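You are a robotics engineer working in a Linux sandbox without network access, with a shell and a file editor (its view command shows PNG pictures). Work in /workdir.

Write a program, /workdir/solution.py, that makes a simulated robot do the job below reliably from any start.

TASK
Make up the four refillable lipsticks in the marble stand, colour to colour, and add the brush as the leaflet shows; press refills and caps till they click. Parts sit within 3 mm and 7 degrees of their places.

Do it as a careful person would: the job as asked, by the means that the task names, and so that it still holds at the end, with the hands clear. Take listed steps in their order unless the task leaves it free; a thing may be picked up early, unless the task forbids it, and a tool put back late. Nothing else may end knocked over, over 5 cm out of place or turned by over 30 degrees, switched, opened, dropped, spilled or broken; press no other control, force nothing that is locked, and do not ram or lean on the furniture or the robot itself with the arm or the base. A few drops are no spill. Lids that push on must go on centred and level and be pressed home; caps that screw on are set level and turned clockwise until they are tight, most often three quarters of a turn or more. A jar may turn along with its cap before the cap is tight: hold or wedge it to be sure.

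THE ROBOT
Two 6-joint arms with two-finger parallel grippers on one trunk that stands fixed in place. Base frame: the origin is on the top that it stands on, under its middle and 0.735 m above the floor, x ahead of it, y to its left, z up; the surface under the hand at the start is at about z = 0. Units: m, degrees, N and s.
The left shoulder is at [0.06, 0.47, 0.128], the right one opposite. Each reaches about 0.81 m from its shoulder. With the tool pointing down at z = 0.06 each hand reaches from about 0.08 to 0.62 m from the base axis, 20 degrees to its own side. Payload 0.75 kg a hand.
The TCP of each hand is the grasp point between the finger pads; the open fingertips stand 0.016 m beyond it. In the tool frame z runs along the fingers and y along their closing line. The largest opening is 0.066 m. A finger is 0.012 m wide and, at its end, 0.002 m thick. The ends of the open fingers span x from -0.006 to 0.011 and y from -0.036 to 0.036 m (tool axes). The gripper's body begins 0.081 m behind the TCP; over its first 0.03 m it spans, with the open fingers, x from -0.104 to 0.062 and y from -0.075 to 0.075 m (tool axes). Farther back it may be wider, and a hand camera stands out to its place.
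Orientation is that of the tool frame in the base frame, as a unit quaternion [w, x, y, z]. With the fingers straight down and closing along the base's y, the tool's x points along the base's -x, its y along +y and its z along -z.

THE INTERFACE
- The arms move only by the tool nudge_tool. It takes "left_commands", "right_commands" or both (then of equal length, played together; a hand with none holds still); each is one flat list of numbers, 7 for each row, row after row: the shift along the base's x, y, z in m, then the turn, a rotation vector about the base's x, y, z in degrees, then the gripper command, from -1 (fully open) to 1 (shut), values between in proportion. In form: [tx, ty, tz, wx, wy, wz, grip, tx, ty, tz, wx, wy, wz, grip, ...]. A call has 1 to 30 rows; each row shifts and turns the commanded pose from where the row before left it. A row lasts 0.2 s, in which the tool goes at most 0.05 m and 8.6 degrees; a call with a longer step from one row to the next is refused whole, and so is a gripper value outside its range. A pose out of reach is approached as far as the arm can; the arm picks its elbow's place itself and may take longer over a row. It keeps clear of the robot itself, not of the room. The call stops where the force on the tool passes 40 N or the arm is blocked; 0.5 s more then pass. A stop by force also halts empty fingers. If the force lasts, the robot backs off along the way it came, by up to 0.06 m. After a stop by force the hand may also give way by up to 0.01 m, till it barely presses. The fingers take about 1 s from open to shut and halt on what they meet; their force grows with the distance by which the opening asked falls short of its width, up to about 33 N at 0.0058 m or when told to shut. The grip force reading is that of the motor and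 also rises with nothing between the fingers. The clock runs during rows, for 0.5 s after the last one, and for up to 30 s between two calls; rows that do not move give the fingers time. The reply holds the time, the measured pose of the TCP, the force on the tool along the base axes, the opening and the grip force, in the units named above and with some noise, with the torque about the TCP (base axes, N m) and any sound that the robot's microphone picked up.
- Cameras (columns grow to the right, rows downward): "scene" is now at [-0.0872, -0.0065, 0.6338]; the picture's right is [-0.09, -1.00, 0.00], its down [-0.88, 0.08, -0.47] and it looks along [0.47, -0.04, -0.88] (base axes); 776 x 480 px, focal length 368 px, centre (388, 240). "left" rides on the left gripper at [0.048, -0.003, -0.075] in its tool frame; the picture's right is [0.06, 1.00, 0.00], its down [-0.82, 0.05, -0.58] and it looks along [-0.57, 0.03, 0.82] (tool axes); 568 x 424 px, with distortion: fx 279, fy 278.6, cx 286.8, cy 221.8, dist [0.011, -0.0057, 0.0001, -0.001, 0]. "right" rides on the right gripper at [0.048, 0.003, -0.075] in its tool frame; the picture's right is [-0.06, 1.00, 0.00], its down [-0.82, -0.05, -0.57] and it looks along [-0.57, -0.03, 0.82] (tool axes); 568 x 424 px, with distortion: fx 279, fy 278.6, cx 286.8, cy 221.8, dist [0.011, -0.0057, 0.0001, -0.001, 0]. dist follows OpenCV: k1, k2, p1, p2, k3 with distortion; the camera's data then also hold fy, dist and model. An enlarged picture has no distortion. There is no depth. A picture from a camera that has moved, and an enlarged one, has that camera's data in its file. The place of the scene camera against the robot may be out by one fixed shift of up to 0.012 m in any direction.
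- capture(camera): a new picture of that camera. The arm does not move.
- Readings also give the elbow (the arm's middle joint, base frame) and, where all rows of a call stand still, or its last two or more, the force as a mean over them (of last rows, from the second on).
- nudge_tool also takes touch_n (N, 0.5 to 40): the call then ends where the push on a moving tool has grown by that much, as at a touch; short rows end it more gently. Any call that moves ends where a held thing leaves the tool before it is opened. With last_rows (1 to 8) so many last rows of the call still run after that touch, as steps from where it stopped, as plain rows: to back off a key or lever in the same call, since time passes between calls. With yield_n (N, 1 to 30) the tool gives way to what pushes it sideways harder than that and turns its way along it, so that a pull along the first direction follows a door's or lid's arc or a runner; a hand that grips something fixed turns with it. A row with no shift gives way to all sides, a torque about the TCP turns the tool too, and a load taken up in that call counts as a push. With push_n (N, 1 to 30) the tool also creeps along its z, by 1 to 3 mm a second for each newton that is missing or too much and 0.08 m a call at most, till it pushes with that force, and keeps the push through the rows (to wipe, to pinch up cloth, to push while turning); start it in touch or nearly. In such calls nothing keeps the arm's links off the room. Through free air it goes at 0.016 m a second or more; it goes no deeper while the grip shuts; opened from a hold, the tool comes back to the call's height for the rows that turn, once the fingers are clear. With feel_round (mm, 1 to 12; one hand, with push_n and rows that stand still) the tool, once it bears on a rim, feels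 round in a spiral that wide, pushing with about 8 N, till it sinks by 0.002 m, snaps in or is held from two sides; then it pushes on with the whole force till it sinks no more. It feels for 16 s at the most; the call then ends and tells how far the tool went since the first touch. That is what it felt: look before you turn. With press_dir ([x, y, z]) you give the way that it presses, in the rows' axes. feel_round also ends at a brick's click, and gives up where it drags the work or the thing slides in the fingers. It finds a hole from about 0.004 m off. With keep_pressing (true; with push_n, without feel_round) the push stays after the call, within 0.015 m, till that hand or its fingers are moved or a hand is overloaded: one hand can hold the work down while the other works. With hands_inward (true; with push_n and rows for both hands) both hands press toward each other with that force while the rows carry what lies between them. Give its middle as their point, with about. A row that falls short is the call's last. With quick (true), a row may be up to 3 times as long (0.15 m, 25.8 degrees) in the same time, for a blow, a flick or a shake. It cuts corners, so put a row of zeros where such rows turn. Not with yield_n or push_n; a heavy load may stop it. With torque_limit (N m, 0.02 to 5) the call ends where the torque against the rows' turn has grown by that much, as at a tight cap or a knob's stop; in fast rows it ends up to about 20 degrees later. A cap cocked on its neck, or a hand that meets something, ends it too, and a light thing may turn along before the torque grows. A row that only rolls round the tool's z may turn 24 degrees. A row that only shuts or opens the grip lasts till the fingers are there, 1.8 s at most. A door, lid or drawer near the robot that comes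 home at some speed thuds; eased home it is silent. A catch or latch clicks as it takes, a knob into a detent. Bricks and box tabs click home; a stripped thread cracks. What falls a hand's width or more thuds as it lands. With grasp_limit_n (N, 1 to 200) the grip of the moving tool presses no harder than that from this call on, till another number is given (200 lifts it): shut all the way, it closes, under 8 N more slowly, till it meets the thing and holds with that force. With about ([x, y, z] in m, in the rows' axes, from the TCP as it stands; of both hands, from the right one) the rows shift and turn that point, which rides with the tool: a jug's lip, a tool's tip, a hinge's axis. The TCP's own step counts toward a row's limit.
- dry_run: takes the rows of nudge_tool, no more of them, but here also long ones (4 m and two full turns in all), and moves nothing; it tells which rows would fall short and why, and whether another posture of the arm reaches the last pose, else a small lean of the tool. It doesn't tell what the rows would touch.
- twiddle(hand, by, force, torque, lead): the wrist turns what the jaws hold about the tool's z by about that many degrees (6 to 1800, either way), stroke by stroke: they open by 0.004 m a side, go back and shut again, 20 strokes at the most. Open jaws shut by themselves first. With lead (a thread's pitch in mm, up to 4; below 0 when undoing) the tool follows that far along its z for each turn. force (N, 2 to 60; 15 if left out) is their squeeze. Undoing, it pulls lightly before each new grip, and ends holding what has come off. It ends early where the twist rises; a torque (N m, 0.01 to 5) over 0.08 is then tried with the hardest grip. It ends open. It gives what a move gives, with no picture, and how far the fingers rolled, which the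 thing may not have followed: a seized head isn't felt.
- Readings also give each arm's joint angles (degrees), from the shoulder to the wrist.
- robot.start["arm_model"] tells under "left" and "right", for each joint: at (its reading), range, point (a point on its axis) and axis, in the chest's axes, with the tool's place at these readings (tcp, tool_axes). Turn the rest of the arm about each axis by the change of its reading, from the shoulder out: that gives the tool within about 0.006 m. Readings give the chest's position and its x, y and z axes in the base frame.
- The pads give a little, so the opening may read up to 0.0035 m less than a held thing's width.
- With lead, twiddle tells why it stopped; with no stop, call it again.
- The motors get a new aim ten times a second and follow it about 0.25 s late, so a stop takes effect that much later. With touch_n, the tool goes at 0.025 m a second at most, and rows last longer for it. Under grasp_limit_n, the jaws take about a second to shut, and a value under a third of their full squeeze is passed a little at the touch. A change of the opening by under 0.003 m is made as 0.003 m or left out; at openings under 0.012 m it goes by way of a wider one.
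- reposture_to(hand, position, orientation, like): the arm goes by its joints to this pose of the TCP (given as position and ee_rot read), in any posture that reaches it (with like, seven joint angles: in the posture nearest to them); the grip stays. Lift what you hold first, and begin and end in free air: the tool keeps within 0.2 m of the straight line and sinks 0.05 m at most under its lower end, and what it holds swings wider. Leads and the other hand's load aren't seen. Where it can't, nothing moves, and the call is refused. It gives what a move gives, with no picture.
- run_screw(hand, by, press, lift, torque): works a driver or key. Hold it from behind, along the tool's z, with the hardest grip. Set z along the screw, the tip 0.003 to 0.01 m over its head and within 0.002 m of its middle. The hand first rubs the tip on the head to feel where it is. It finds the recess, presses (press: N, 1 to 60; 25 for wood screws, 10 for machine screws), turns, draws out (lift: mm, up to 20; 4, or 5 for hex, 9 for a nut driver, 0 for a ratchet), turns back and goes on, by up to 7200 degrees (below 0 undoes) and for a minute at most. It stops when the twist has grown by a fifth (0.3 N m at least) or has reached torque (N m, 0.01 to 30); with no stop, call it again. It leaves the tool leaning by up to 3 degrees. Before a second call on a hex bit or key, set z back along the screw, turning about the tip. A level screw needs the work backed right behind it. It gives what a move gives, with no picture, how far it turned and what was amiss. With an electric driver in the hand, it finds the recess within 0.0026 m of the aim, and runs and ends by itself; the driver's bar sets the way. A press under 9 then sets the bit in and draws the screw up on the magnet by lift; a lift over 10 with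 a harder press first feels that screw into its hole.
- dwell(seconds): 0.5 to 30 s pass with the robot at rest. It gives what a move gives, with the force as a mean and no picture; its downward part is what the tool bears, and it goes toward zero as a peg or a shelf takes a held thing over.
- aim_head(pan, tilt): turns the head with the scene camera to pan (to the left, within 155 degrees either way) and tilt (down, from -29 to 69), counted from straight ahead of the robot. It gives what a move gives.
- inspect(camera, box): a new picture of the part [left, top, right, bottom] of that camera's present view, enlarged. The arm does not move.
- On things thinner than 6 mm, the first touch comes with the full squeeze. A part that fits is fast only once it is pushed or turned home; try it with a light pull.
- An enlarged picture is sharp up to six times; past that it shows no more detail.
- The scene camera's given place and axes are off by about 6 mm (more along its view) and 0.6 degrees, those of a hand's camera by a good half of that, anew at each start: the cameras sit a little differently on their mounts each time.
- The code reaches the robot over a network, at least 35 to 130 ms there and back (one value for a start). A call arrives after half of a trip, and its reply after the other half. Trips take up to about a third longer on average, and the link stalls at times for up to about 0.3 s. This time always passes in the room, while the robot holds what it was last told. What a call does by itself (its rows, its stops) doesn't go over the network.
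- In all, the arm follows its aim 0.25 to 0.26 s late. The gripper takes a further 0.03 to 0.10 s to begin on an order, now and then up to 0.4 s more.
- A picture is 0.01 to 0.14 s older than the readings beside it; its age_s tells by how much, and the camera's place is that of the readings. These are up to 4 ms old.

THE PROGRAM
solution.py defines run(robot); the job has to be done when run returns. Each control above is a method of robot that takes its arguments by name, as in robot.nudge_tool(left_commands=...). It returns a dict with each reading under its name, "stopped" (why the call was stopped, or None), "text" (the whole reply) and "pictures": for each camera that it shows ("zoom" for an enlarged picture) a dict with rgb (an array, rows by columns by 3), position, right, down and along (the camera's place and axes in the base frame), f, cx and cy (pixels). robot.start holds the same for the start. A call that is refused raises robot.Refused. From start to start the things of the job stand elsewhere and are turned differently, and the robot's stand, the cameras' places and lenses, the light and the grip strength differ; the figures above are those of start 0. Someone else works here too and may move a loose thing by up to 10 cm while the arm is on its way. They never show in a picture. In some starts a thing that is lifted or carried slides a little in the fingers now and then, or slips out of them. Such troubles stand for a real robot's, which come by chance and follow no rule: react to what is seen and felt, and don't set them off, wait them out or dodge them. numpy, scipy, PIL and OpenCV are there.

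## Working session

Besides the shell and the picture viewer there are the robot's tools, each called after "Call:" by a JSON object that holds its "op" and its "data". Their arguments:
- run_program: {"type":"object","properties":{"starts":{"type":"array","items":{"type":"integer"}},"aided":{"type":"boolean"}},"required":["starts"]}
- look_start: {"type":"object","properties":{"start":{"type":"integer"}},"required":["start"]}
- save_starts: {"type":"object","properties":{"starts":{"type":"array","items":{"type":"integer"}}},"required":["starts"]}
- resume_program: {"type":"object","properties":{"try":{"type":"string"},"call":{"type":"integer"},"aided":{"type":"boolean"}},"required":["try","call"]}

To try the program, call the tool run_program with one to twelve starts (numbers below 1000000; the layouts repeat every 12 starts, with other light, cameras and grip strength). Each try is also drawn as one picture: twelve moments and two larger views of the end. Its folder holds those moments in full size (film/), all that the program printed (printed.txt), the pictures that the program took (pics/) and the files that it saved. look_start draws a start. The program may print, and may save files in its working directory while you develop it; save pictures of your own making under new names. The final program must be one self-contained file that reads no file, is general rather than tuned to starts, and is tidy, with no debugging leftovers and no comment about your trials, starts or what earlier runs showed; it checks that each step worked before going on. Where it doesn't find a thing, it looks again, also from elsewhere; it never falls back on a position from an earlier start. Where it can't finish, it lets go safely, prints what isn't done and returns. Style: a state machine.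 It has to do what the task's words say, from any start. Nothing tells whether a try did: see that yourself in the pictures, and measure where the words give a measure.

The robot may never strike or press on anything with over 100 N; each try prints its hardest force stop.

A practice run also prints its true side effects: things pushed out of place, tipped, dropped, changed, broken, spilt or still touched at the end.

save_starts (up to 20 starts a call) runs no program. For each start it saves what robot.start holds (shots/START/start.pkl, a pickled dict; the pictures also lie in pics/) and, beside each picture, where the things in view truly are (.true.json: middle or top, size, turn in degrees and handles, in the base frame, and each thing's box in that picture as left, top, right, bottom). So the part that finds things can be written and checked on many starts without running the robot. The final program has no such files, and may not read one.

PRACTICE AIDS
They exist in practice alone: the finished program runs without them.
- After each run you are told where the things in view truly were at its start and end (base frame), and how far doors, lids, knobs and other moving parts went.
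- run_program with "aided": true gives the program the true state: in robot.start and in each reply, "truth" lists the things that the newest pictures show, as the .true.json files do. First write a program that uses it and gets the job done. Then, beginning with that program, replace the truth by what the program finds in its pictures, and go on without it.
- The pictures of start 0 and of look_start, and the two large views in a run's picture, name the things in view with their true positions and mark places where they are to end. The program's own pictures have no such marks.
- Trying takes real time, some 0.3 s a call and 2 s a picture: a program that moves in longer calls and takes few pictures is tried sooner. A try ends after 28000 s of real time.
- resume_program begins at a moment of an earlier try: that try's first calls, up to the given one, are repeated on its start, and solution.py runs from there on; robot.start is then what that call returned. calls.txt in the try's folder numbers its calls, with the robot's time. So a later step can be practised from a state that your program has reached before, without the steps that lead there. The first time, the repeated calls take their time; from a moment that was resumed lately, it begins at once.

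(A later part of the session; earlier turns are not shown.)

```bash
cd /workdir && ls && cat build.sh && wc -l src/*.py && cat src/geom.py src/shapes.py
```

```text
__pycache__
al.py
an1.py
an2.py
an3.py
an4.py
an5.py
an6.py
an7.py
an8.py
an9.py
ba.py
base0.py
bl.py
bp.py
bp2.py
br.py
br2.py
br3.py
br4.py
br5.py
build.sh
cal1.py
cal2.py
cal3.py
cb.py
ck.py
col.py
cs.py
dev.py
dl.sh
e.py
e2.py
ed.py
fr.py
fr2.py
hid.pkl
hs.py
hs2.py
iv.py
jo.py
kf.py
kin0.py
lg.sh
mont.py
mv.py
ov.py
pics
plot.py
pu.py
pz.py
q.py
rc.py
rf.py
runs
sh2.py
shots
show.py
solution.py
src
st.py
standfits.pkl
start0
sv.py
t.py
t2.py
t3.py
t4.py
tb.py
tr.py
v
vis0.py
#!/bin/bash
# dev build: modules + given experiment files
cd /workdir; cat src/geom.py src/shapes.py src/vision.py src/find.py src/arm.py src/plan.py src/table.py src/job.py "$@" > solution.py; python3 -m py_compile solution.py
  214 src/arm.py
   46 src/devlog.py
  156 src/find.py
  100 src/geom.py
  551 src/job.py
  130 src/plan.py
  188 src/shapes.py
  146 src/table.py
  269 src/vision.py
    7 src/x_brush.py
    7 src/x_case.py
   27 src/x_drop.py
   34 src/x_fine.py
   19 src/x_one.py
 1894 total
import copy
import itertools
from collections import namedtuple

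import cv2
import numpy as np
from scipy.linalg import block_diag
from scipy.ndimage import gaussian_filter1d, maximum_filter
from scipy.spatial.transform import Rotation

MM = 0.001
DEG = np.pi / 180
X, Y, Z = np.eye(3)


# ---------------------------------------------------------------- geometry

def unit(v):
    v = np.asarray(v, float)
    return v / np.maximum(np.linalg.norm(v, axis=-1, keepdims=True), 1e-12)


def norm(v):
    return float(np.linalg.norm(v))


def rot(vector):
    return Rotation.from_rotvec(vector).as_matrix()


def rotvec(R):
    return Rotation.from_matrix(R).as_rotvec()


def angle(a, b):
    return float(np.arccos(np.clip(unit(a) @ unit(b), -1, 1)))


def swing(a, b):
    """The least rotation that takes direction a to direction b."""
    axis = np.cross(a, b)
    if norm(axis) < 1e-9:
        axis = np.cross(a, X if abs(unit(a)[0]) < 0.9 else Y)
    return rot(unit(axis) * angle(a, b))


def pose(R, p):
    T = np.eye(4)
    T[:3, :3], T[:3, 3] = R, p
    return T


def shift(p):
    return pose(np.eye(3), p)


def spun(degrees):
    return pose(rot(Z * degrees * DEG), 0)


def levelled(T):
    """The same pose of a round part, turned about its axis till its y lies level."""
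    return pose(rot(Z * heading(T[:3, 2])) @ rot(Y * angle(T[:3, 2], Z)), T[:3, 3])


def inv(T):
    return pose(T[:3, :3].T, -T[:3, :3].T @ T[:3, 3])


def apply(T, points):
    return np.asarray(points) @ T[:3, :3].T + T[:3, 3]


def nudged(T, step, pivot):
    """T shifted by step[:3] and turned by step[3:] about the pivot."""
    R = rot(step[3:])
    return pose(R, pivot + step[:3] - R @ pivot) @ T


def twist(goal, now):
    """Shift and rotation vector that take pose now to pose goal."""
    return np.r_[goal[:3, 3] - now[:3, 3], rotvec(goal[:3, :3] @ now[:3, :3].T)]


def cheapest(options):
    return min(options, key=lambda option: option[0])


def likeliest(options):
    return max(options, key=lambda option: option[0])


def heading(v):
    return float(np.arctan2(v[1], v[0]))


def wrap(a):
    return (a + np.pi) % (2 * np.pi) - np.pi


# ---------------------------------------------------------------- what the things look like

COLOURS = ("ruby", "coral", "petal", "plum")
GOLD, BLACK, HAIR, NOTHING, OWN, SHEEN = range(4, 10)         # materials; 0 to 3 are the colours
TINTS = unit([(160, 35, 45), (200, 95, 55), (195, 105, 155), (75, 30, 75), (170, 145, 70), (1, 1, 1),
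              (160, 115, 70), (1, 1, 1)])


class Edges:
    """Points on edges with their tangents, and what changes across each: the tint, and the brightness,
    either in a known sense (light) or in any sense (contrast)."""

    def __init__(self, points, tangents, tint=(0, 0, 0), light=0, contrast=0):
        count = len(points)
        self.table = np.c_[points, np.broadcast_to(tangents, (count, 3)), np.broadcast_to(tint, (count, 3)),
                           np.broadcast_to(light, count), np.broadcast_to(contrast, count)]

    @staticmethod
    def join(pieces):
        return np.vstack([piece.table for piece in pieces])


class Turned:
    """A round part. Its outline is given as (radius, height, material of the next stretch), in mm from its foot;
    edges above the height 'exact' are not the same all round and are left out."""

    def __init__(self, outline, colour=None, exact=np.inf):
        table = np.array(outline, float)
        self.r, self.z, self.exact = table[:, 0] * MM, table[:, 1] * MM, exact * MM
        self.material = np.array([colour if m == OWN else m for m in table[:-1, 2]] + [NOTHING], int)
        self.shown = sorted(set(self.material) - {HAIR, NOTHING})
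        self.radius, self.length = self.r.max(), self.z.max()
        self.inward = np.r_[np.diff(self.z) < 0, False]
        self.glossy = (self.material <= GOLD) & (self.r > 11 * MM)
        self.lacquered = self.glossy & (self.material < GOLD)
        self.middle = self.length / 2 * Z
        self.box = np.array(list(itertools.product(*[(-self.radius, self.radius)] * 2, (0, self.length))))
        self.hull = np.array([(r * np.cos(a), r * np.sin(a), z) for r, z in zip(self.r, self.z)
                              for a in np.arange(12) * np.pi / 6])

    def cast(self, eye, rays):
        """Where each ray from the eye meets the part (all in the part's frame): the depth, the outline's stretch
        (-1 for none) and how squarely the ray falls on it."""
        d = rays.reshape(-1, 1, 3)
        r0, z0, dr, dz = self.r[:-1], self.z[:-1], np.diff(self.r), np.diff(self.z)
        dz = np.where(np.abs(dz) < 2e-6, 2e-6, dz)
        slope = dr / dz
        at_eye, rate = r0 + slope * (eye[2] - z0), slope * d[..., 2]
        a = d[..., 0] ** 2 + d[..., 1] ** 2 - rate ** 2
        b = d[..., 0] * eye[0] + d[..., 1] * eye[1] - rate * at_eye
        root = b * b - a * (eye[0] ** 2 + eye[1] ** 2 - at_eye ** 2)
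        depth = np.full(a.shape, np.inf)
        for sign in (-1, 1):
            t = (-b + sign * np.sqrt(np.maximum(root, 0))) / np.where(a == 0, 1e-12, a)
            along = (eye[2] + t * d[..., 2] - z0) / dz
            depth = np.where((root >= 0) & (t > 0) & (along >= 0) & (along <= 1), np.minimum(t, depth), depth)
        first, depth, d = depth.argmin(1), depth.min(1), d[:, 0]
        out = unit(eye[:2] + np.minimum(depth, 1e3)[:, None] * d[:, :2])
        square = np.abs((unit(np.c_[out * dz[first, None], -dr[first]]) * unit(d)).sum(1))
        return [v.reshape(rays.shape[:-1]) for v in (depth, np.where(np.isfinite(depth), first, -1), square)]

    def paint(self, eye, rays):
        """The material that each ray sees. Lacquer seen at a glancing angle shows a sheen instead of its colour."""
        _, stretch, square = self.cast(eye, rays)
        return np.where(self.lacquered[stretch] & (square < 0.5), SHEEN, self.material[stretch])

    def lines(self, eye):
        """Points and tangents on the part's circles and on its flanks as seen from the eye."""
        facing, reach = heading(eye), np.hypot(eye[0], eye[1])
        turn = facing + np.arange(48) * np.pi / 24
        out, side = np.c_[np.cos(turn), np.sin(turn), 0 * turn], np.c_[-np.sin(turn), np.cos(turn), 0 * turn]
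        points = [(r * out + z * Z)[::1 if r > 4.9 * MM else 2] for r, z in zip(self.r, self.z) if r > MM]
        tangents = [side[::48 // len(circle)] for circle in points]
        for r0, r1, z0, z1 in zip(self.r, self.r[1:], self.z, self.z[1:]):
            if z1 - z0 > 2.5 * MM:
                slope = (r1 - r0) / (z1 - z0)
                spread = np.arccos(np.clip((r0 + slope * (eye[2] - z0)) / max(reach, 1e-6), -1, 1))
                share = np.linspace(0, 1, int((z1 - z0) / (1.8 * MM)) + 3)[1:-1, None]
                for a in (facing - spread, facing + spread):
                    out = np.array([np.cos(a), np.sin(a), 0])
                    run = (r1 - r0) * out + (z1 - z0) * Z
                    points.append(r0 * out + z0 * Z + share * run)
                    tangents.append(np.tile(unit(run), (len(share), 1)))
        return np.vstack(points), np.vstack(tangents)

    def edges(self, eye):
        points, tangents = self.lines(eye)
        rays = points - eye
        across = unit(np.cross(rays, tangents)) * 0.04 * MM
        depth, stretch, square = self.cast(eye, np.array([rays - across, rays + across]))
        (a, b), sheen = self.material[stretch], self.glossy[stretch] & (square < 0.5)
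        crease = (a == b) & (np.abs(square[0] - square[1]) > 0.25) & (sheen[0] != sheen[1])
        mirrored = (self.inward[stretch] & (self.material[stretch] == GOLD) & (square < 0.4)).any(0)
        unhidden = depth.max(0) > 1 - 0.4 * MM / np.linalg.norm(rays, axis=1)
        a, b = np.where(crease & sheen, NOTHING, [a, b])
        outline, dark = (a == NOTHING) | (b == NOTHING), (a == BLACK) * 1.0 - (b == BLACK)
        tint = unit(TINTS[b] - TINTS[a]) * np.where(outline, 0.5, 0.8)[:, None]
        table = Edges(points, tangents, tint, dark, np.where(outline, 0.6, 0.3) * (dark == 0)).table
        self.seen = (a != b) & unhidden & ~mirrored & (points[:, 2] <= self.exact)  #DEV
        return table[(a != b) & unhidden & ~mirrored & (points[:, 2] <= self.exact)]


class Stand:
    """The top of the marble stand: x runs from the ruby socket to the brush's hole, z is up."""

    height, half_size = 26 * MM, np.array([125, 35]) * MM
    sockets = np.array([(-96, 6, 0), (-46, 6, 0), (4, 6, 0), (54, 6, 0), (100, 6, 0)]) * MM
    labels = sockets[:4] + np.array([0.1, -30.55, 0.1]) * MM
    label_half, label_round = np.array([18.5, 6.65]) * MM, 4.4 * MM
    bores, chamfer, bevel = np.array([12.45] * 4 + [5.45]) * MM, 1.4 * MM, 0.8 * MM
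    shown, middle = [0, 1, 2, 3], labels.mean(0)
    box = np.array(list(itertools.product((-120, 78), (-36, -13), (0,)))) * MM

    def paint(self, eye, rays):
        depth = -eye[2] / np.minimum(rays[..., 2], -1e-6)
        spot = eye[:2] + depth[..., None] * rays[..., :2]
        material = np.full(depth.shape, NOTHING)
        for colour, label in enumerate(self.labels):
            beyond = np.maximum(np.abs(spot - label[:2]) - self.label_half + self.label_round, 0)
            material[np.linalg.norm(beyond, axis=-1) < self.label_round] = colour
        return material

    def edges(self, eye):
        pieces = []
        (a, b), r = self.label_half - self.label_round, self.label_round
        along = np.linspace(-a, a, 12)[:, None] * X - (b + r) * Y
        turn = np.array([-65, -40, -15, 0, 0, 15, 40, 65]) * DEG
        corner = np.c_[a + r * np.cos(turn), np.repeat([-b, b], 4) + r * np.sin(turn), 0 * turn]
        for label, tint in zip(self.labels, TINTS):
            for k in (1, -1):
                pieces.append(Edges(label + k * along, -k * X, -unit(TINTS[NOTHING] - tint), -0.3))
                pieces.append(Edges(label + k * corner, k * np.c_[np.sin(turn), -np.cos(turn), 0 * turn],
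                                    -unit(TINTS[NOTHING] - tint), -0.3))
        turn = np.arange(24) * np.pi / 12
        out, side = np.c_[np.cos(turn), np.sin(turn), 0 * turn], np.c_[-np.sin(turn), np.cos(turn), 0 * turn]
        for socket, bore in zip(self.sockets, self.bores):
            pieces.append(Edges(socket + (bore + self.chamfer) * out, side, light=1))
            pieces.append(Edges(socket + bore * out - self.chamfer * Z, side, light=1))
        wood = unit(TINTS[GOLD] - TINTS[NOTHING])
        for k in (1, -1):
            for normal, run, (reach, half) in ((Y, -X, self.half_size[::-1]), (X, Y, self.half_size)):
                if k * normal @ eye < reach:
                    spots = np.arange(4 * MM - half, half - 3 * MM, 4 * MM)[:, None] * run + k * reach * normal
                    pieces.append(Edges(spots - self.bevel * Z, k * run, wood, -0.5))
        return Edges.join(pieces)


class Fingers:
    """The outlines of the two fingertips in the tool's frame, at a given opening."""

    middle = np.array([3.5, 0, 16]) * MM

    def __init__(self, gap):
        self.gap = gap
        finger = [(x, y + gap / 2 / MM, 16 - s) for s in (0, 8, 16, 26, 40, 60)
                  for x in (-1.5 - 0.36 * s, 3.5 - 0.08 * s, 8.5 + 0.192 * s) for y in (0.1 * s, 1.6 + 0.46 * s)]
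        self.wedges = [np.array(finger) * [MM, k * MM, MM] for k in (1, -1)]
        self.hulls = [np.vstack([wedge, np.array([(x, k * (60 + gap / 2 / MM), -44) for x in (-23, 20)]) * MM])
                      for wedge, k in zip(self.wedges, (1, -1))]

    def edges(self, eye=None):
        front, back = np.array([8.5, -0.1, 16]) * MM, np.array([-1.5, -0.1, 16]) * MM
        outer, inner = np.array([0.192, 0.46, -1]), np.array([-0.36, 0.101, -1])
        share = np.linspace(0.05, 1, 16)[:, None]
        points = np.vstack([front + 1.63 * MM * Y + 26 * MM * share * outer,
                            front + share[1:-1] * (back - front), back + 36 * MM * share * inner])
        tangents = np.repeat([-unit(outer), -X, unit(inner)], (16, 14, 16), axis=0)
        return Edges.join(Edges((points + self.gap / 2 * Y) * [1, k, 1], k * tangents * [1, k, 1], light=1)
                          for k in (1, -1))


OUTLINES = {
    "case": [(0, 0, OWN), (11.5, 0, OWN), (11.9, 0.4, OWN), (11.9, 26.4, GOLD), (11.85, 29.5, GOLD), (11.4, 30, GOLD),
             (10.5, 30, GOLD), (9, 28.4, OWN), (8.8, 28, OWN), (8.8, 14, OWN), (0, 14, OWN)],
    "refill": [(0, 0, OWN), (7.3, 0, OWN), (8.5, 1.2, OWN), (8.5, 15.4, GOLD), (8.5, 40.6, GOLD), (7.55, 42.4, OWN),
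               (6.4, 42.4, OWN), (6.4, 49, OWN), (3, 55, OWN), (0, 56, OWN)],
    "cap": [(0, 44, OWN), (9, 44, OWN), (9, 1.4, GOLD), (10.5, 0, GOLD), (11.6, 0, GOLD), (12, 0.4, GOLD),
            (12, 3.9, OWN), (12, 46.1, OWN), (11.1, 47, OWN), (7.55, 47.2, GOLD), (6.25, 47.2, OWN), (0, 47.2, OWN)],
    "brush": [(0, 0, BLACK), (3.8, 0, BLACK), (5, 1.2, BLACK), (5, 87.7, GOLD), (4.8, 87.7, GOLD), (3.65, 110, GOLD),
              (2.3, 110, HAIR), (2.75, 116, HAIR), (0.7, 126, HAIR), (0, 126, HAIR)],
}
STAND = Stand()


def shape_of(kind, colour):
    return Turned(OUTLINES[kind], colour, exact={"refill": 42.5, "brush": 110}.get(kind, np.inf))
```

```bash
cd /workdir && cat src/vision.py src/find.py
```

```text
# ---------------------------------------------------------------- pictures

def ramp(x, middle, width):
    return np.clip((x - middle) / width + 0.5, 0, 1)


def band(x, low, high, width):
    return ramp(x, low, width) * ramp(-x, -high, width)


def tint_of(rgb):
    return 300 * rgb / (np.linalg.norm(rgb, axis=-1, keepdims=True) + 30)


def likeness(table, change, tint):
    """How much changes of colour and of tint (point, place, channel) look like each point's expected edge."""
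    return (np.einsum("nmc,nc->nm", tint, table[:, 6:9]) + table[:, 9:10] * change.sum(2) / np.sqrt(3)
            + table[:, 10:11] * np.linalg.norm(change, axis=2))


class View:
    """One picture with its lens. Poses handed to it are in the camera's frame."""

    def __init__(self, picture, white=(1, 1, 1)):
        self.rgb = picture["rgb"]
        self.size = np.array(self.rgb.shape[1::-1])
        self.image = cv2.GaussianBlur(self.rgb / np.float32(white), (0, 0), 0.7)
        self.hidden = np.zeros(self.rgb.shape[:2], np.uint8)
        self.ground = shift(10 * Z) @ pose(rot(np.pi * X), 0)      # edges under this frame's x-y plane are ignored
        self.f, self.centre = picture["f"], np.array([picture["cx"], picture["cy"]]) - 0.5
        axes = np.array([picture[k] for k in ("right", "down", "along")]).T
        self.given = pose(Rotation.from_matrix(axes).as_matrix(), picture["position"])
        hue, vivid, value = cv2.split(cv2.cvtColor(self.image / 255, cv2.COLOR_RGB2HSV))
        hue = (hue + 180) % 360 - 180
        lit, bright = ramp(vivid * value, 0.02, 0.02), ramp(vivid * value, 0.05, 0.03)
        split = -31 - 9 * ramp(value, 0.45, 0.2)              # petal grows redder in the shade, and so does plum
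        self.maps = [band(hue, -12, 6, 6) * ramp(vivid, 0.48, 0.16) * bright,
                     band(hue, 6, 28, 6) * ramp(vivid, 0.4, 0.12) * bright,
                     band(hue, split, -11, 6) * band(vivid, 0.15, 0.75, 0.1) * bright,
                     band(hue, -95, split, 8) * ramp(vivid, 0.22, 0.14) * lit * ramp(-value, -0.65, 0.2),
                     band(hue, 34, 62, 6) * ramp(vivid, 0.3, 0.12) * lit,
                     ramp(-value, -0.24, 0.1)]

    def project(self, points):
        points = np.asarray(points)
        return points[..., :2] / np.maximum(points[..., 2:], 5 * MM) * self.f + self.centre

    def rays(self, pixels):
        flat = (np.asarray(pixels, float) - self.centre) / self.f
        return np.concatenate([flat, np.ones_like(flat[..., :1])], -1)

    def holds(self, pixels, margin=4):
        return ((pixels > margin) & (pixels < self.size - 1 - margin)).all(-1)

    def normals(self, points, tangents):
        pixels = self.project(points)
        run = unit(self.project(points + 1e-5 * tangents) - pixels)
        return pixels, run[:, ::-1] * [-1, 1]

    def find_edges(self, pixels, normals, table, reach):
        """Offsets along the normals, and strengths, of the three edges near each point that are most like its own."""
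        steps = np.arange(-reach - 3, reach + 3.01, 0.5)
        line = pixels[:, None] + steps[:, None] * normals[:, None]
        aside = normals[:, None, ::-1] * [-1.3, 1.3]
        profile = sum(cv2.remap(self.image, np.float32(line + k * aside), None, cv2.INTER_LINEAR,
                                borderMode=cv2.BORDER_REPLICATE) for k in (-1, 0, 1)) / 3
        change, tint = (2 * gaussian_filter1d(p, 1.4, axis=1, order=1) for p in (profile, tint_of(profile)))
        strength, slope = gaussian_filter1d(likeness(table, change, tint), 1, axis=1)[:, 1:-1], np.linalg.norm(change, axis=2)
        before, here, after = slope[:, :-2], slope[:, 1:-1], slope[:, 2:]
        peaks = strength * ((here > before) & (here >= after) & (strength > 1) & (np.abs(steps[1:-1]) <= reach))
        best = np.argsort(-peaks, axis=1)[:, :3]
        before, here, after, peaks = (np.take_along_axis(a, best, 1) for a in (before, here, after, peaks))
        return steps[1:-1][best] + 0.25 * (before - after) / np.minimum(before - 2 * here + after, -1e-3), peaks

    def paint(self, shape, T, pixels):
        back = inv(T)
        return shape.paint(back[:3, 3], self.rays(pixels) @ back[:3, :3].T)

    def match(self, shape, T, radius):
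        """Slide the shape's colours over the picture by up to radius (m). Returns their best overlap and that pose."""
        middle = apply(T, shape.middle)
        if middle[2] < 20 * MM:
            return 0.0, T
        per_mm = self.f * MM / middle[2]
        step = max(1, round(0.9 * per_mm))
        rim, reach = int(np.ceil(2.5 * per_mm / step)), int(np.ceil(radius / MM * per_mm / step))
        corners, cells = self.project(apply(T, shape.box)) / step, self.size // step
        low = np.maximum(corners.min(0).astype(int) - rim, -reach)
        high = np.minimum(corners.max(0).astype(int) + rim + 2, cells + reach)
        if (high - low).min() < 3:
            return 0.0, T
        grid = np.stack(np.meshgrid(*map(np.arange, low, high)), -1)
        painted = self.paint(shape, T, (grid + 0.5) * step - 0.5)
        around = cv2.dilate(np.float32(painted != NOTHING), np.ones((2 * rim + 1, 2 * rim + 1))) * (painted != SHEEN)
        start, stop = np.clip(low - reach, 0, cells), np.clip(high + reach, 0, cells)
        if (stop - start).min() < 1:
            return 0.0, T
        pad = list(zip(start - low + reach, high + reach - stop))[::-1]
        overlap, total, weights = 0, 1e-3, [np.float32(painted == m) for m in shape.shown]
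        for material, wanted in zip(shape.shown, weights):
            cut = self.maps[material][start[1] * step:stop[1] * step, start[0] * step:stop[0] * step]
            seen = np.pad(cv2.resize(cut, tuple(stop - start), interpolation=cv2.INTER_AREA), pad)
            share = 1 / np.sqrt(wanted.sum() + 0.05 * around.sum() + 1)
            overlap += 2 * share * cv2.matchTemplate(seen, wanted, cv2.TM_CCORR)
            total += share * (cv2.matchTemplate(seen, around, cv2.TM_CCORR) + wanted.sum())
        _, score, _, best = cv2.minMaxLoc(overlap / total)
        return score, shift(np.r_[(np.array(best) - reach) * step * middle[2] / self.f, 0]) @ T

    def purity(self, shape, T):
        """How much of the colour seen where the shape should be coloured is the right one."""
        corners = self.project(apply(T, shape.box))
        low, high = np.clip([corners.min(0), corners.max(0)], 0, self.size - 1).astype(int)
        columns, rows = (v.ravel() for v in np.meshgrid(*(np.arange(a, b + 1, 3) for a, b in zip(low, high))))
        painted = self.paint(shape, T, np.c_[columns, rows])
        seen = np.array([layer[rows, columns] for layer in self.maps[:GOLD]]) * (painted < GOLD) * (self.hidden[rows, columns] == 0)
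        return float(((seen * (painted == np.arange(GOLD)[:, None])).sum() + 2) / (seen.sum() + 2))

    def hide(self, bodies):
        """From now on ignore edges behind these convex bodies, each given by its points."""
        self.hidden = np.zeros_like(self.hidden)
        for points in bodies:
            if points[:, 2].max() > 10 * MM:
                hull = cv2.convexHull(np.int32(np.clip(self.project(points), -5000, 5000)))
                cv2.fillConvexPoly(self.hidden, hull, 1)
                cv2.polylines(self.hidden, [hull], True, 1, 7)

    def shows(self, points):
        pixels = self.project(points)
        columns, rows = np.clip(pixels, 0, self.size - 1).astype(int).T
        return (self.holds(pixels) & (points[:, 2] > 20 * MM) & (self.hidden[rows, columns] == 0)
                & ((points - self.ground[:3, 3]) @ self.ground[:3, 2] > 0))

    def erase(self, points, materials, margin):
        """Take these materials out of the picture within a margin (m) of a convex body, given by its points."""
        if points[:, 2].min() > 10 * MM:
            hull = cv2.convexHull(np.int32(np.clip(self.project(points), -5000, 5000)))
            for material in materials:
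                cv2.fillConvexPoly(self.maps[material], hull, 0)
                cv2.polylines(self.maps[material], [hull], True, 0, int(2 * margin * self.f / points[:, 2].mean()) + 1)

    def search(self, shape, guesses, radius):
        """The best match over several guesses at the pose."""
        _, T = likeliest(self.match(shape, T, radius) for T in guesses)
        return self.match(shape, T, min(radius, 5 * MM))

    def snap(self, shape, T, across, along):
        """Try all shifts up to these distances across and along the line of sight; the three that fit the edges best."""
        table, middle = shape.edges(inv(T)[:3, 3]), apply(T, shape.middle)
        table = table[self.shows(apply(T, table[:, :3]))]
        points = apply(T, table[:, :3])
        if len(points) < 20 or middle[2] < 20 * MM:
            return [T]
        normals = self.normals(points, table[:, 3:6] @ T[:3, :3].T)[1][:, None]
        cell = max(0.6 * MM, 1.2 * middle[2] / self.f)
        blur = 0.6 * cell * self.f / middle[2]
        grid = np.array(np.meshgrid(*(np.arange(-round(r / d), round(r / d) + 1) * d for r, d in
                                      ((across, cell), (across, cell), (along, 4 * cell))), indexing="ij"))
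        shifts = grid.reshape(3, -1).T @ np.array([X, Y, unit(middle)])
        pixels, image = self.project(points[:, None] + shifts), cv2.GaussianBlur(self.image, (0, 0), blur)
        a, b = ([cv2.remap(layer, np.float32(pixels + k * blur * normals), None, cv2.INTER_LINEAR,
                           borderMode=cv2.BORDER_REPLICATE) for layer in (image, tint_of(image))] for k in (-1, 1))
        strength = likeness(table, b[0] - a[0], b[1] - a[1])
        score = (strength / (np.abs(strength) + 25)).sum(0).reshape(grid.shape[1:])
        peaks = (score * (score == maximum_filter(score, 3))).ravel()
        return [shift(shifts[k]) @ T for k in np.argsort(-peaks)[:3]]

    def locate(self, shape, T, across, along, trust, prior=None):
        """The shape's exact pose near T, and the share of its edges that are seen there."""
        scale, prior = self.f * MM / max(apply(T, shape.middle)[2], 30 * MM), T if prior is None else prior
        reaches = np.array([1.2, 0.8, 0.5, 0.25]) * scale + 2
        return max((self.fit(shape, start, reaches, trust, prior)
                    for start in self.snap(shape, T, across, along)), key=lambda found: found[1])

    def fit(self, shape, T, reaches, trust, prior=None):
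        """Draw the shape's edges onto those of the picture, looking less far (reaches, pixels) in each round.

        trust (6 x 6) holds the pose to the prior, as a shift of the shape's middle and a turn about it. Dark flanks
        that run along the line of sight mirror their background and look thinner; that is a seventh unknown.
        Returns the pose and the share of edges that fit."""
        prior, share, trust = T if prior is None else prior, 0.0, block_diag(trust, 1)
        for reach in reaches:
            table = shape.edges(inv(T)[:3, 3])
            points, pivot = apply(T, table[:, :3]), apply(T, shape.middle)
            use = self.shows(points)
            if use.sum() < 20:
                return T, 0.0
            table, points, tangents = table[use], points[use], table[use, 3:6] @ T[:3, :3].T
            pixels, normals = self.normals(points, tangents)
            offsets, strength = self.find_edges(pixels, normals, table, reach)
            pull = np.c_[normals, -(normals * (pixels - self.centre)).sum(1) / self.f] * self.f / points[:, 2:]
            end_on = (unit(points) * tangents).sum(1) ** 2
            J, length = np.c_[pull, np.cross(points - pivot, pull), table[:, 9] * end_on ** 4], np.sqrt(1.01 - end_on)
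            merit = strength / (strength + 5) * np.sqrt(strength / (strength.max(1, keepdims=True) + 1e-6))
            drift = np.r_[pivot - apply(prior, shape.middle), twist(T, prior)[3:], 0]
            step = np.zeros(7)
            for spread in np.geomspace(0.6 * reach, max(0.55, 0.15 * reach), 7):
                likely = merit * np.exp(-0.5 * ((offsets - (J @ step)[:, None]) / spread) ** 2)
                likely /= likely.sum(1, keepdims=True) + 0.15
                weighted = J.T * length * 0.25 / spread ** 2
                step = np.linalg.solve(weighted * likely.sum(1) @ J + trust,
                                       weighted @ (likely * offsets).sum(1) - trust @ drift)
            T, share = nudged(T, step[:6], pivot), float(np.average(likely.sum(1) > 0.4, weights=length))
            self.trace = pixels + normals * (J @ step)[:, None], likely.sum(1)  #DEV
        return T, share


def trust(position, turn, frame=np.eye(3)):
    """Weights for a pose known to within these shifts (mm) and turns (degrees) along the frame's axes."""
    weights = np.zeros((6, 6))
    weights[:3, :3] = frame / (np.ones(3) * position * MM) ** 2 @ frame.T
    weights[3:, 3:] = frame / (np.ones(3) * turn * DEG) ** 2 @ frame.T
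    return weights


def find_fingers(view, tool, gap):
    """The tool's pose in its camera's frame, from the fingertips in the picture."""
    fingers = Fingers(gap)
    table = fingers.edges()
    bright = cv2.GaussianBlur(np.log(view.image.mean(2) + 15), (0, 0), 2)
    shifts = np.array(list(itertools.product(np.arange(-12, 12.1, 0.8), np.arange(-12, 12.1, 0.8),
                                             np.arange(-14, 14.1, 2)))) * MM
    points = apply(tool, table[::2, :3])
    normals = view.normals(points, table[::2, 3:6] @ tool[:3, :3].T)[1]
    pixels = np.float32(view.project(points + shifts[:, None]))
    outside, inside = (cv2.remap(bright, pixels + np.float32(k * normals), None, cv2.INTER_LINEAR,
                                 borderMode=cv2.BORDER_REPLICATE) for k in (4, -4))
    start = shift(shifts[np.clip(outside - inside, -0.6, 0.6).sum(1).argmax()]) @ tool
    return view.fit(fingers, start, (7, 4, 2.5), trust(10, 0.3), prior=tool)


def find_held(view, shape, tool, before):
    """A part between the fingers, which may have slid or swung from its pose before: how well it fits, and its pose."""
    closing, pads, weights = tool[:3, 1], apply(tool, 8 * MM * Z), trust([5, 1, 5], [1, 3, 1], tool[:3, :3])
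    reaches = np.array([1.2, 0.8, 0.5, 0.25]) * view.f * MM / norm(pads) + 2

    def fitted(T):
        for _ in range(4):
            start, (T, share) = T, view.locate(shape, T, 3 * MM, 6 * MM, weights)
            if norm(twist(T, start)[:3]) < 0.7 * MM:
                break
        swung = [nudged(T, np.r_[0, 0, 0, turn * MM / shape.length * closing], apply(T, 0.75 * shape.length * Z))
                 for turn in (-8, -4, 4, 8)]
        return likeliest([(share, T)] + [view.fit(shape, start, reaches, weights)[::-1] for start in swung])

    best = fitted(before)
    if best[0] < 0.8:
        starts = [nudged(before, np.r_[-slide * before[:3, 2], turn * DEG * closing], pads)
                  for slide in np.arange(-10, 21, 10) * MM for turn in range(-40, 41, 8)]
        starts.sort(key=lambda start: -view.match(shape, start, 3 * MM)[0])
        best = likeliest([best] + [(share - 0.05, T) for share, T in map(fitted, starts[:4])])
    return best


def find_stand(view, T, radius, tilt=5):
    """The stand near pose T, whose tilt is good to so many degrees: by its edges or, if they don't fit within a
    centimetre, by its labels within the radius. Returns its pose and how well it fits, from 0 to 1."""
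    middle, weights = apply(T, STAND.middle), trust(30, [tilt, tilt, 5], T[:3, :3])
    reaches = np.array([2.5, 1.5, 0.8, 0.3, 0]) * view.f * MM / max(middle[2], 80 * MM) + 2

    def fitted(start):
        found, share = view.fit(STAND, start, reaches, weights)
        return found, share * view.purity(STAND, found)

    best = max(map(fitted, [T] + view.snap(STAND, T, 8 * MM, 6 * MM)), key=lambda found: found[1])
    if best[1] < 0.6:
        guesses = [nudged(T, np.r_[depth * radius * unit(middle), spin * DEG * T[:3, 2]], middle)
                   for spin in (-7, -3.5, 0, 3.5, 7) for depth in (-0.5, -0.25, 0, 0.25, 0.5)]
        best = max(best, fitted(view.search(STAND, guesses, radius)[1]), key=lambda found: found[1])
    return best


# ---------------------------------------------------------------- finding things on the table

def stitch(tiles):
    """One picture from enlarged parts of the same view."""
    spots = np.array([[tiles[0][key] - tile[key] for key in ("cx", "cy")] for tile in tiles])
    width, height = (spots.max(0) + tiles[0]["rgb"].shape[1::-1]).astype(int) - 1
    rgb = np.zeros((height, width, 3), np.uint8)
    for tile, spot in zip(tiles, spots):
        cv2.warpAffine(tile["rgb"], np.c_[np.eye(2), spot], (width, height), rgb, borderMode=cv2.BORDER_TRANSPARENT)
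    return dict(tiles[0], rgb=rgb)


def at_height(camera, point, height):
    """Where the line of sight through the point meets this height."""
    eye = camera[:3, 3]
    return eye + (point - eye) * (height - eye[2]) / min(point[2] - eye[2], -1e-3)


def blobs(view, camera, material, height, least):
    """Places at this height behind the patches of a material that cover the least area (square mm), largest first."""
    mask = cv2.morphologyEx(np.uint8(view.maps[material] > 0.5), cv2.MORPH_CLOSE, np.ones((5, 5), np.uint8))
    _, _, stats, middles = cv2.connectedComponentsWithStats(mask)
    found = []
    for area, pixel in zip(stats[1:, cv2.CC_STAT_AREA], middles[1:]):
        place = at_height(camera, apply(camera, view.rays(pixel)), height)
        size = area * (apply(inv(camera), place)[2] / view.f / MM) ** 2
        if least < size < 3000 and on_table(place):
            found.append((size, place))
    return [place for _, place in sorted(found, key=lambda blob: -blob[0])]


def on_table(place):
    return -0.13 < place[0] < 0.55 and abs(place[1]) < 0.5


def spot_stand(view, camera, known):
    """The stand near a known pose, or else anywhere in the picture, from pairs of its labels: its pose, or None."""
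    T, share = (None, 0) if known is None else find_stand(view, inv(camera) @ known, 25 * MM)
    if share < 0.6:
        spots = [blobs(view, camera, colour, STAND.height, 100) for colour in range(4)]
        guesses = []
        for i, j in itertools.combinations(range(4), 2):
            for a, b in itertools.product(spots[i], spots[j]):
                if abs(norm(b - a) / norm(STAND.labels[j] - STAND.labels[i]) - 1) < 0.12:
                    R = rot(Z * heading(b - a))
                    guesses.append(inv(camera) @ pose(R, a - R @ STAND.labels[i]))
        if guesses:
            other, its_share = find_stand(view, view.search(STAND, guesses, 5 * MM)[1], 10 * MM)
            share, T = likeliest([(share, T), (its_share, other)])
    return camera @ T if share > 0.35 else None


def marble_white(view, T):
    """The colour that the camera gives to white, from the stand's top (T: its pose in the camera's frame)."""
    spots = np.array(list(itertools.product(np.arange(-120, 121, 4), np.arange(-14, 32, 4), (0,)))) * MM
    pixels = view.project(apply(T, spots))
    columns, rows = pixels[view.holds(pixels)].astype(int).T
    colours = view.rgb[rows, columns].astype(float)
    colours = colours[colours.min(1) >= np.percentile(colours.min(1), 60)]
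    return np.median(colours / (colours.mean(1, keepdims=True) + 1e-6), axis=0)


def spot_easel(view, camera):
    """The foot of the leaflet's board, a white strip with bare table before it and at its ends; x runs backward."""
    cell = 4 * MM
    plan = np.stack(np.meshgrid(np.arange(0.1, 0.6, cell), np.arange(-0.55, 0.55, cell), 0), -1)[:, :, 0]
    blue = cv2.remap(cv2.GaussianBlur(view.image[..., 2] / (view.image.sum(2) + 1), (0, 0), 2),
                     np.float32(view.project(apply(inv(camera), plan))), None, cv2.INTER_LINEAR)
    white = ramp(blue, 0.32, 0.012)
    offsets = np.stack(np.meshgrid(*[np.arange(-64, 65) * cell] * 2), -1)
    best = (0.3, None)
    for turn in np.arange(-40, 41, 2) * DEG:
        back, side = (offsets @ rot(Z * turn)[:2, :2]).transpose(2, 0, 1)
        strip, before = np.abs(back - 0.01) < 0.01, np.abs(back + 0.01) < 0.01
        zones = [(strip & piece, before & piece) for piece in (np.abs(side - s) < 0.07 for s in (-0.14, 0, 0.14))]
        zones += [(strip & (np.abs(side - s * 0.19) < 0.02), strip & (np.abs(side - s * 0.23) < 0.02)) for s in (1, -1)]
        contrasts = [cv2.filter2D(white, -1, np.float32(a / a.sum() - b / b.sum())) for a, b in zones]
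        _, score, _, (i, j) = cv2.minMaxLoc((np.min(contrasts, 0) + np.mean(contrasts, 0)) / 2)
        best = likeliest([best, (score, pose(rot(Z * turn), plan[j, i]))])
    return best[1]


def resting(shape, *tilts):
    """Poses of a part that touches the table with its middle over the origin, tilted so far either way about y."""
    poses = [pose(R, -R @ shape.middle) for R in (rot(Y * tilt * DEG) for tilt in {*tilts, *np.negative(tilts)})]
    return [shift(-apply(P, shape.hull)[:, 2].min() * Z) @ P for P in poses]


def attitudes(shape):
    """The ways in which a part can rest on the table, as poses with its middle over the origin."""
    steps = 12 if shape.length < 0.1 else 36
    turns = [rot(Z * turn) @ rot(Y * np.pi / 2) for turn in np.arange(steps) * 2 * np.pi / steps]
    turns += [np.eye(3), rot(X * np.pi)] if shape.length < 0.1 else []
    return [pose(R, (shape.radius if abs(R[2, 2]) < 0.5 else shape.length / 2) * Z - R @ shape.middle) for R in turns]


def quality(view, shape, T, share):
    return float(np.sqrt(share * view.match(shape, T, MM)[0] * view.purity(shape, T)))


def refine(view, camera, shape, P, rise, turn):
    """Fit a resting part near pose P, whose height and heading are good to rise (mm) and turn (degrees).
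    Returns how well it fits, from 0 to 1, and its pose."""
    back = inv(camera)
    weights = trust([10, 10, rise], [1.5, 1.5, turn], back[:3, :3])
    T, share = view.locate(shape, back @ P, 3 * MM, 2 * rise * MM, weights)
    return quality(view, shape, T, share), camera @ T


def laid(camera, shape, place, floor, ways):
    """Poses of a part that rests at the floor's height in each of these ways, in the line of sight through a place."""
    heights = [floor + apply(A, shape.middle)[2] for A in ways]
    return [shift(at_height(camera, place, height) + (floor - height) * Z) @ A for A, height in zip(ways, heights)]


def sight(view, camera, shape, guesses, radius, rise):
    """The likeliest pose within the radius of one of the guesses, whose heights are good to rise (mm), and its fit."""
    matches, weights = [], np.array([10.0, 10.0, rise]) ** -2
    for P in guesses:
        score, T = view.match(shape, inv(camera) @ P, radius)
        middle = apply(camera @ T, shape.middle)
        ray = middle - camera[:3, 3]
        slide = (apply(P, shape.middle) - middle) @ (weights * ray) / (ray @ (weights * ray))
        matches.append((score + 0.05 * (P[2, 2] > 0.5), shift(slide * ray) @ camera @ T))
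    matches.sort(key=lambda match: -match[0])
    return likeliest(refine(view, camera, shape, P, rise, 12) if score > 0.3 else (0, P) for score, P in matches[:3])


def discern(view, camera, shape, place):
    """The part near a place, however it lies or leans: how well it fits, from 0 to 1, and its pose."""
    back, guesses = inv(camera), []
    outward = unit(place - camera[:3, 3])
    tilts, step = ((0, 20, 40, 65, 90, 120, 180), 20) if shape.length < 0.1 else ((0, 30, 60, 76, 90, 104), 10)
    for tilt in tilts:
        for turn in range(0, 360, 360 if tilt % 180 == 0 else step * (1 + (tilt < 45))):
            R = rot(Z * turn * DEG) @ rot(Y * tilt * DEG)
            guesses.append(view.match(shape, back @ pose(R, place - R @ shape.middle), 20 * MM))
    guesses.sort(key=lambda guess: -guess[0])
    best = (0, None)
    for _, T in guesses[:8]:
        _, T = view.search(shape, [back @ shift(depth * MM * outward) @ camera @ T for depth in (-14, -7, 0, 7, 14)], 5 * MM)
        for _ in range(2):
            T, share = view.locate(shape, T, 3 * MM, 8 * MM, trust(10, 8))
        best = likeliest([best, (quality(view, shape, T, share), camera @ T)])
    return best


def spots_of(view, camera, material, least=20):
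    """Places, at least 20 mm apart, where the material shows."""
    places = []
    for place in blobs(view, camera, material, 20 * MM, least):
        if all(norm(place - other) > 20 * MM for other in places):
            places.append(place)
    return places
```

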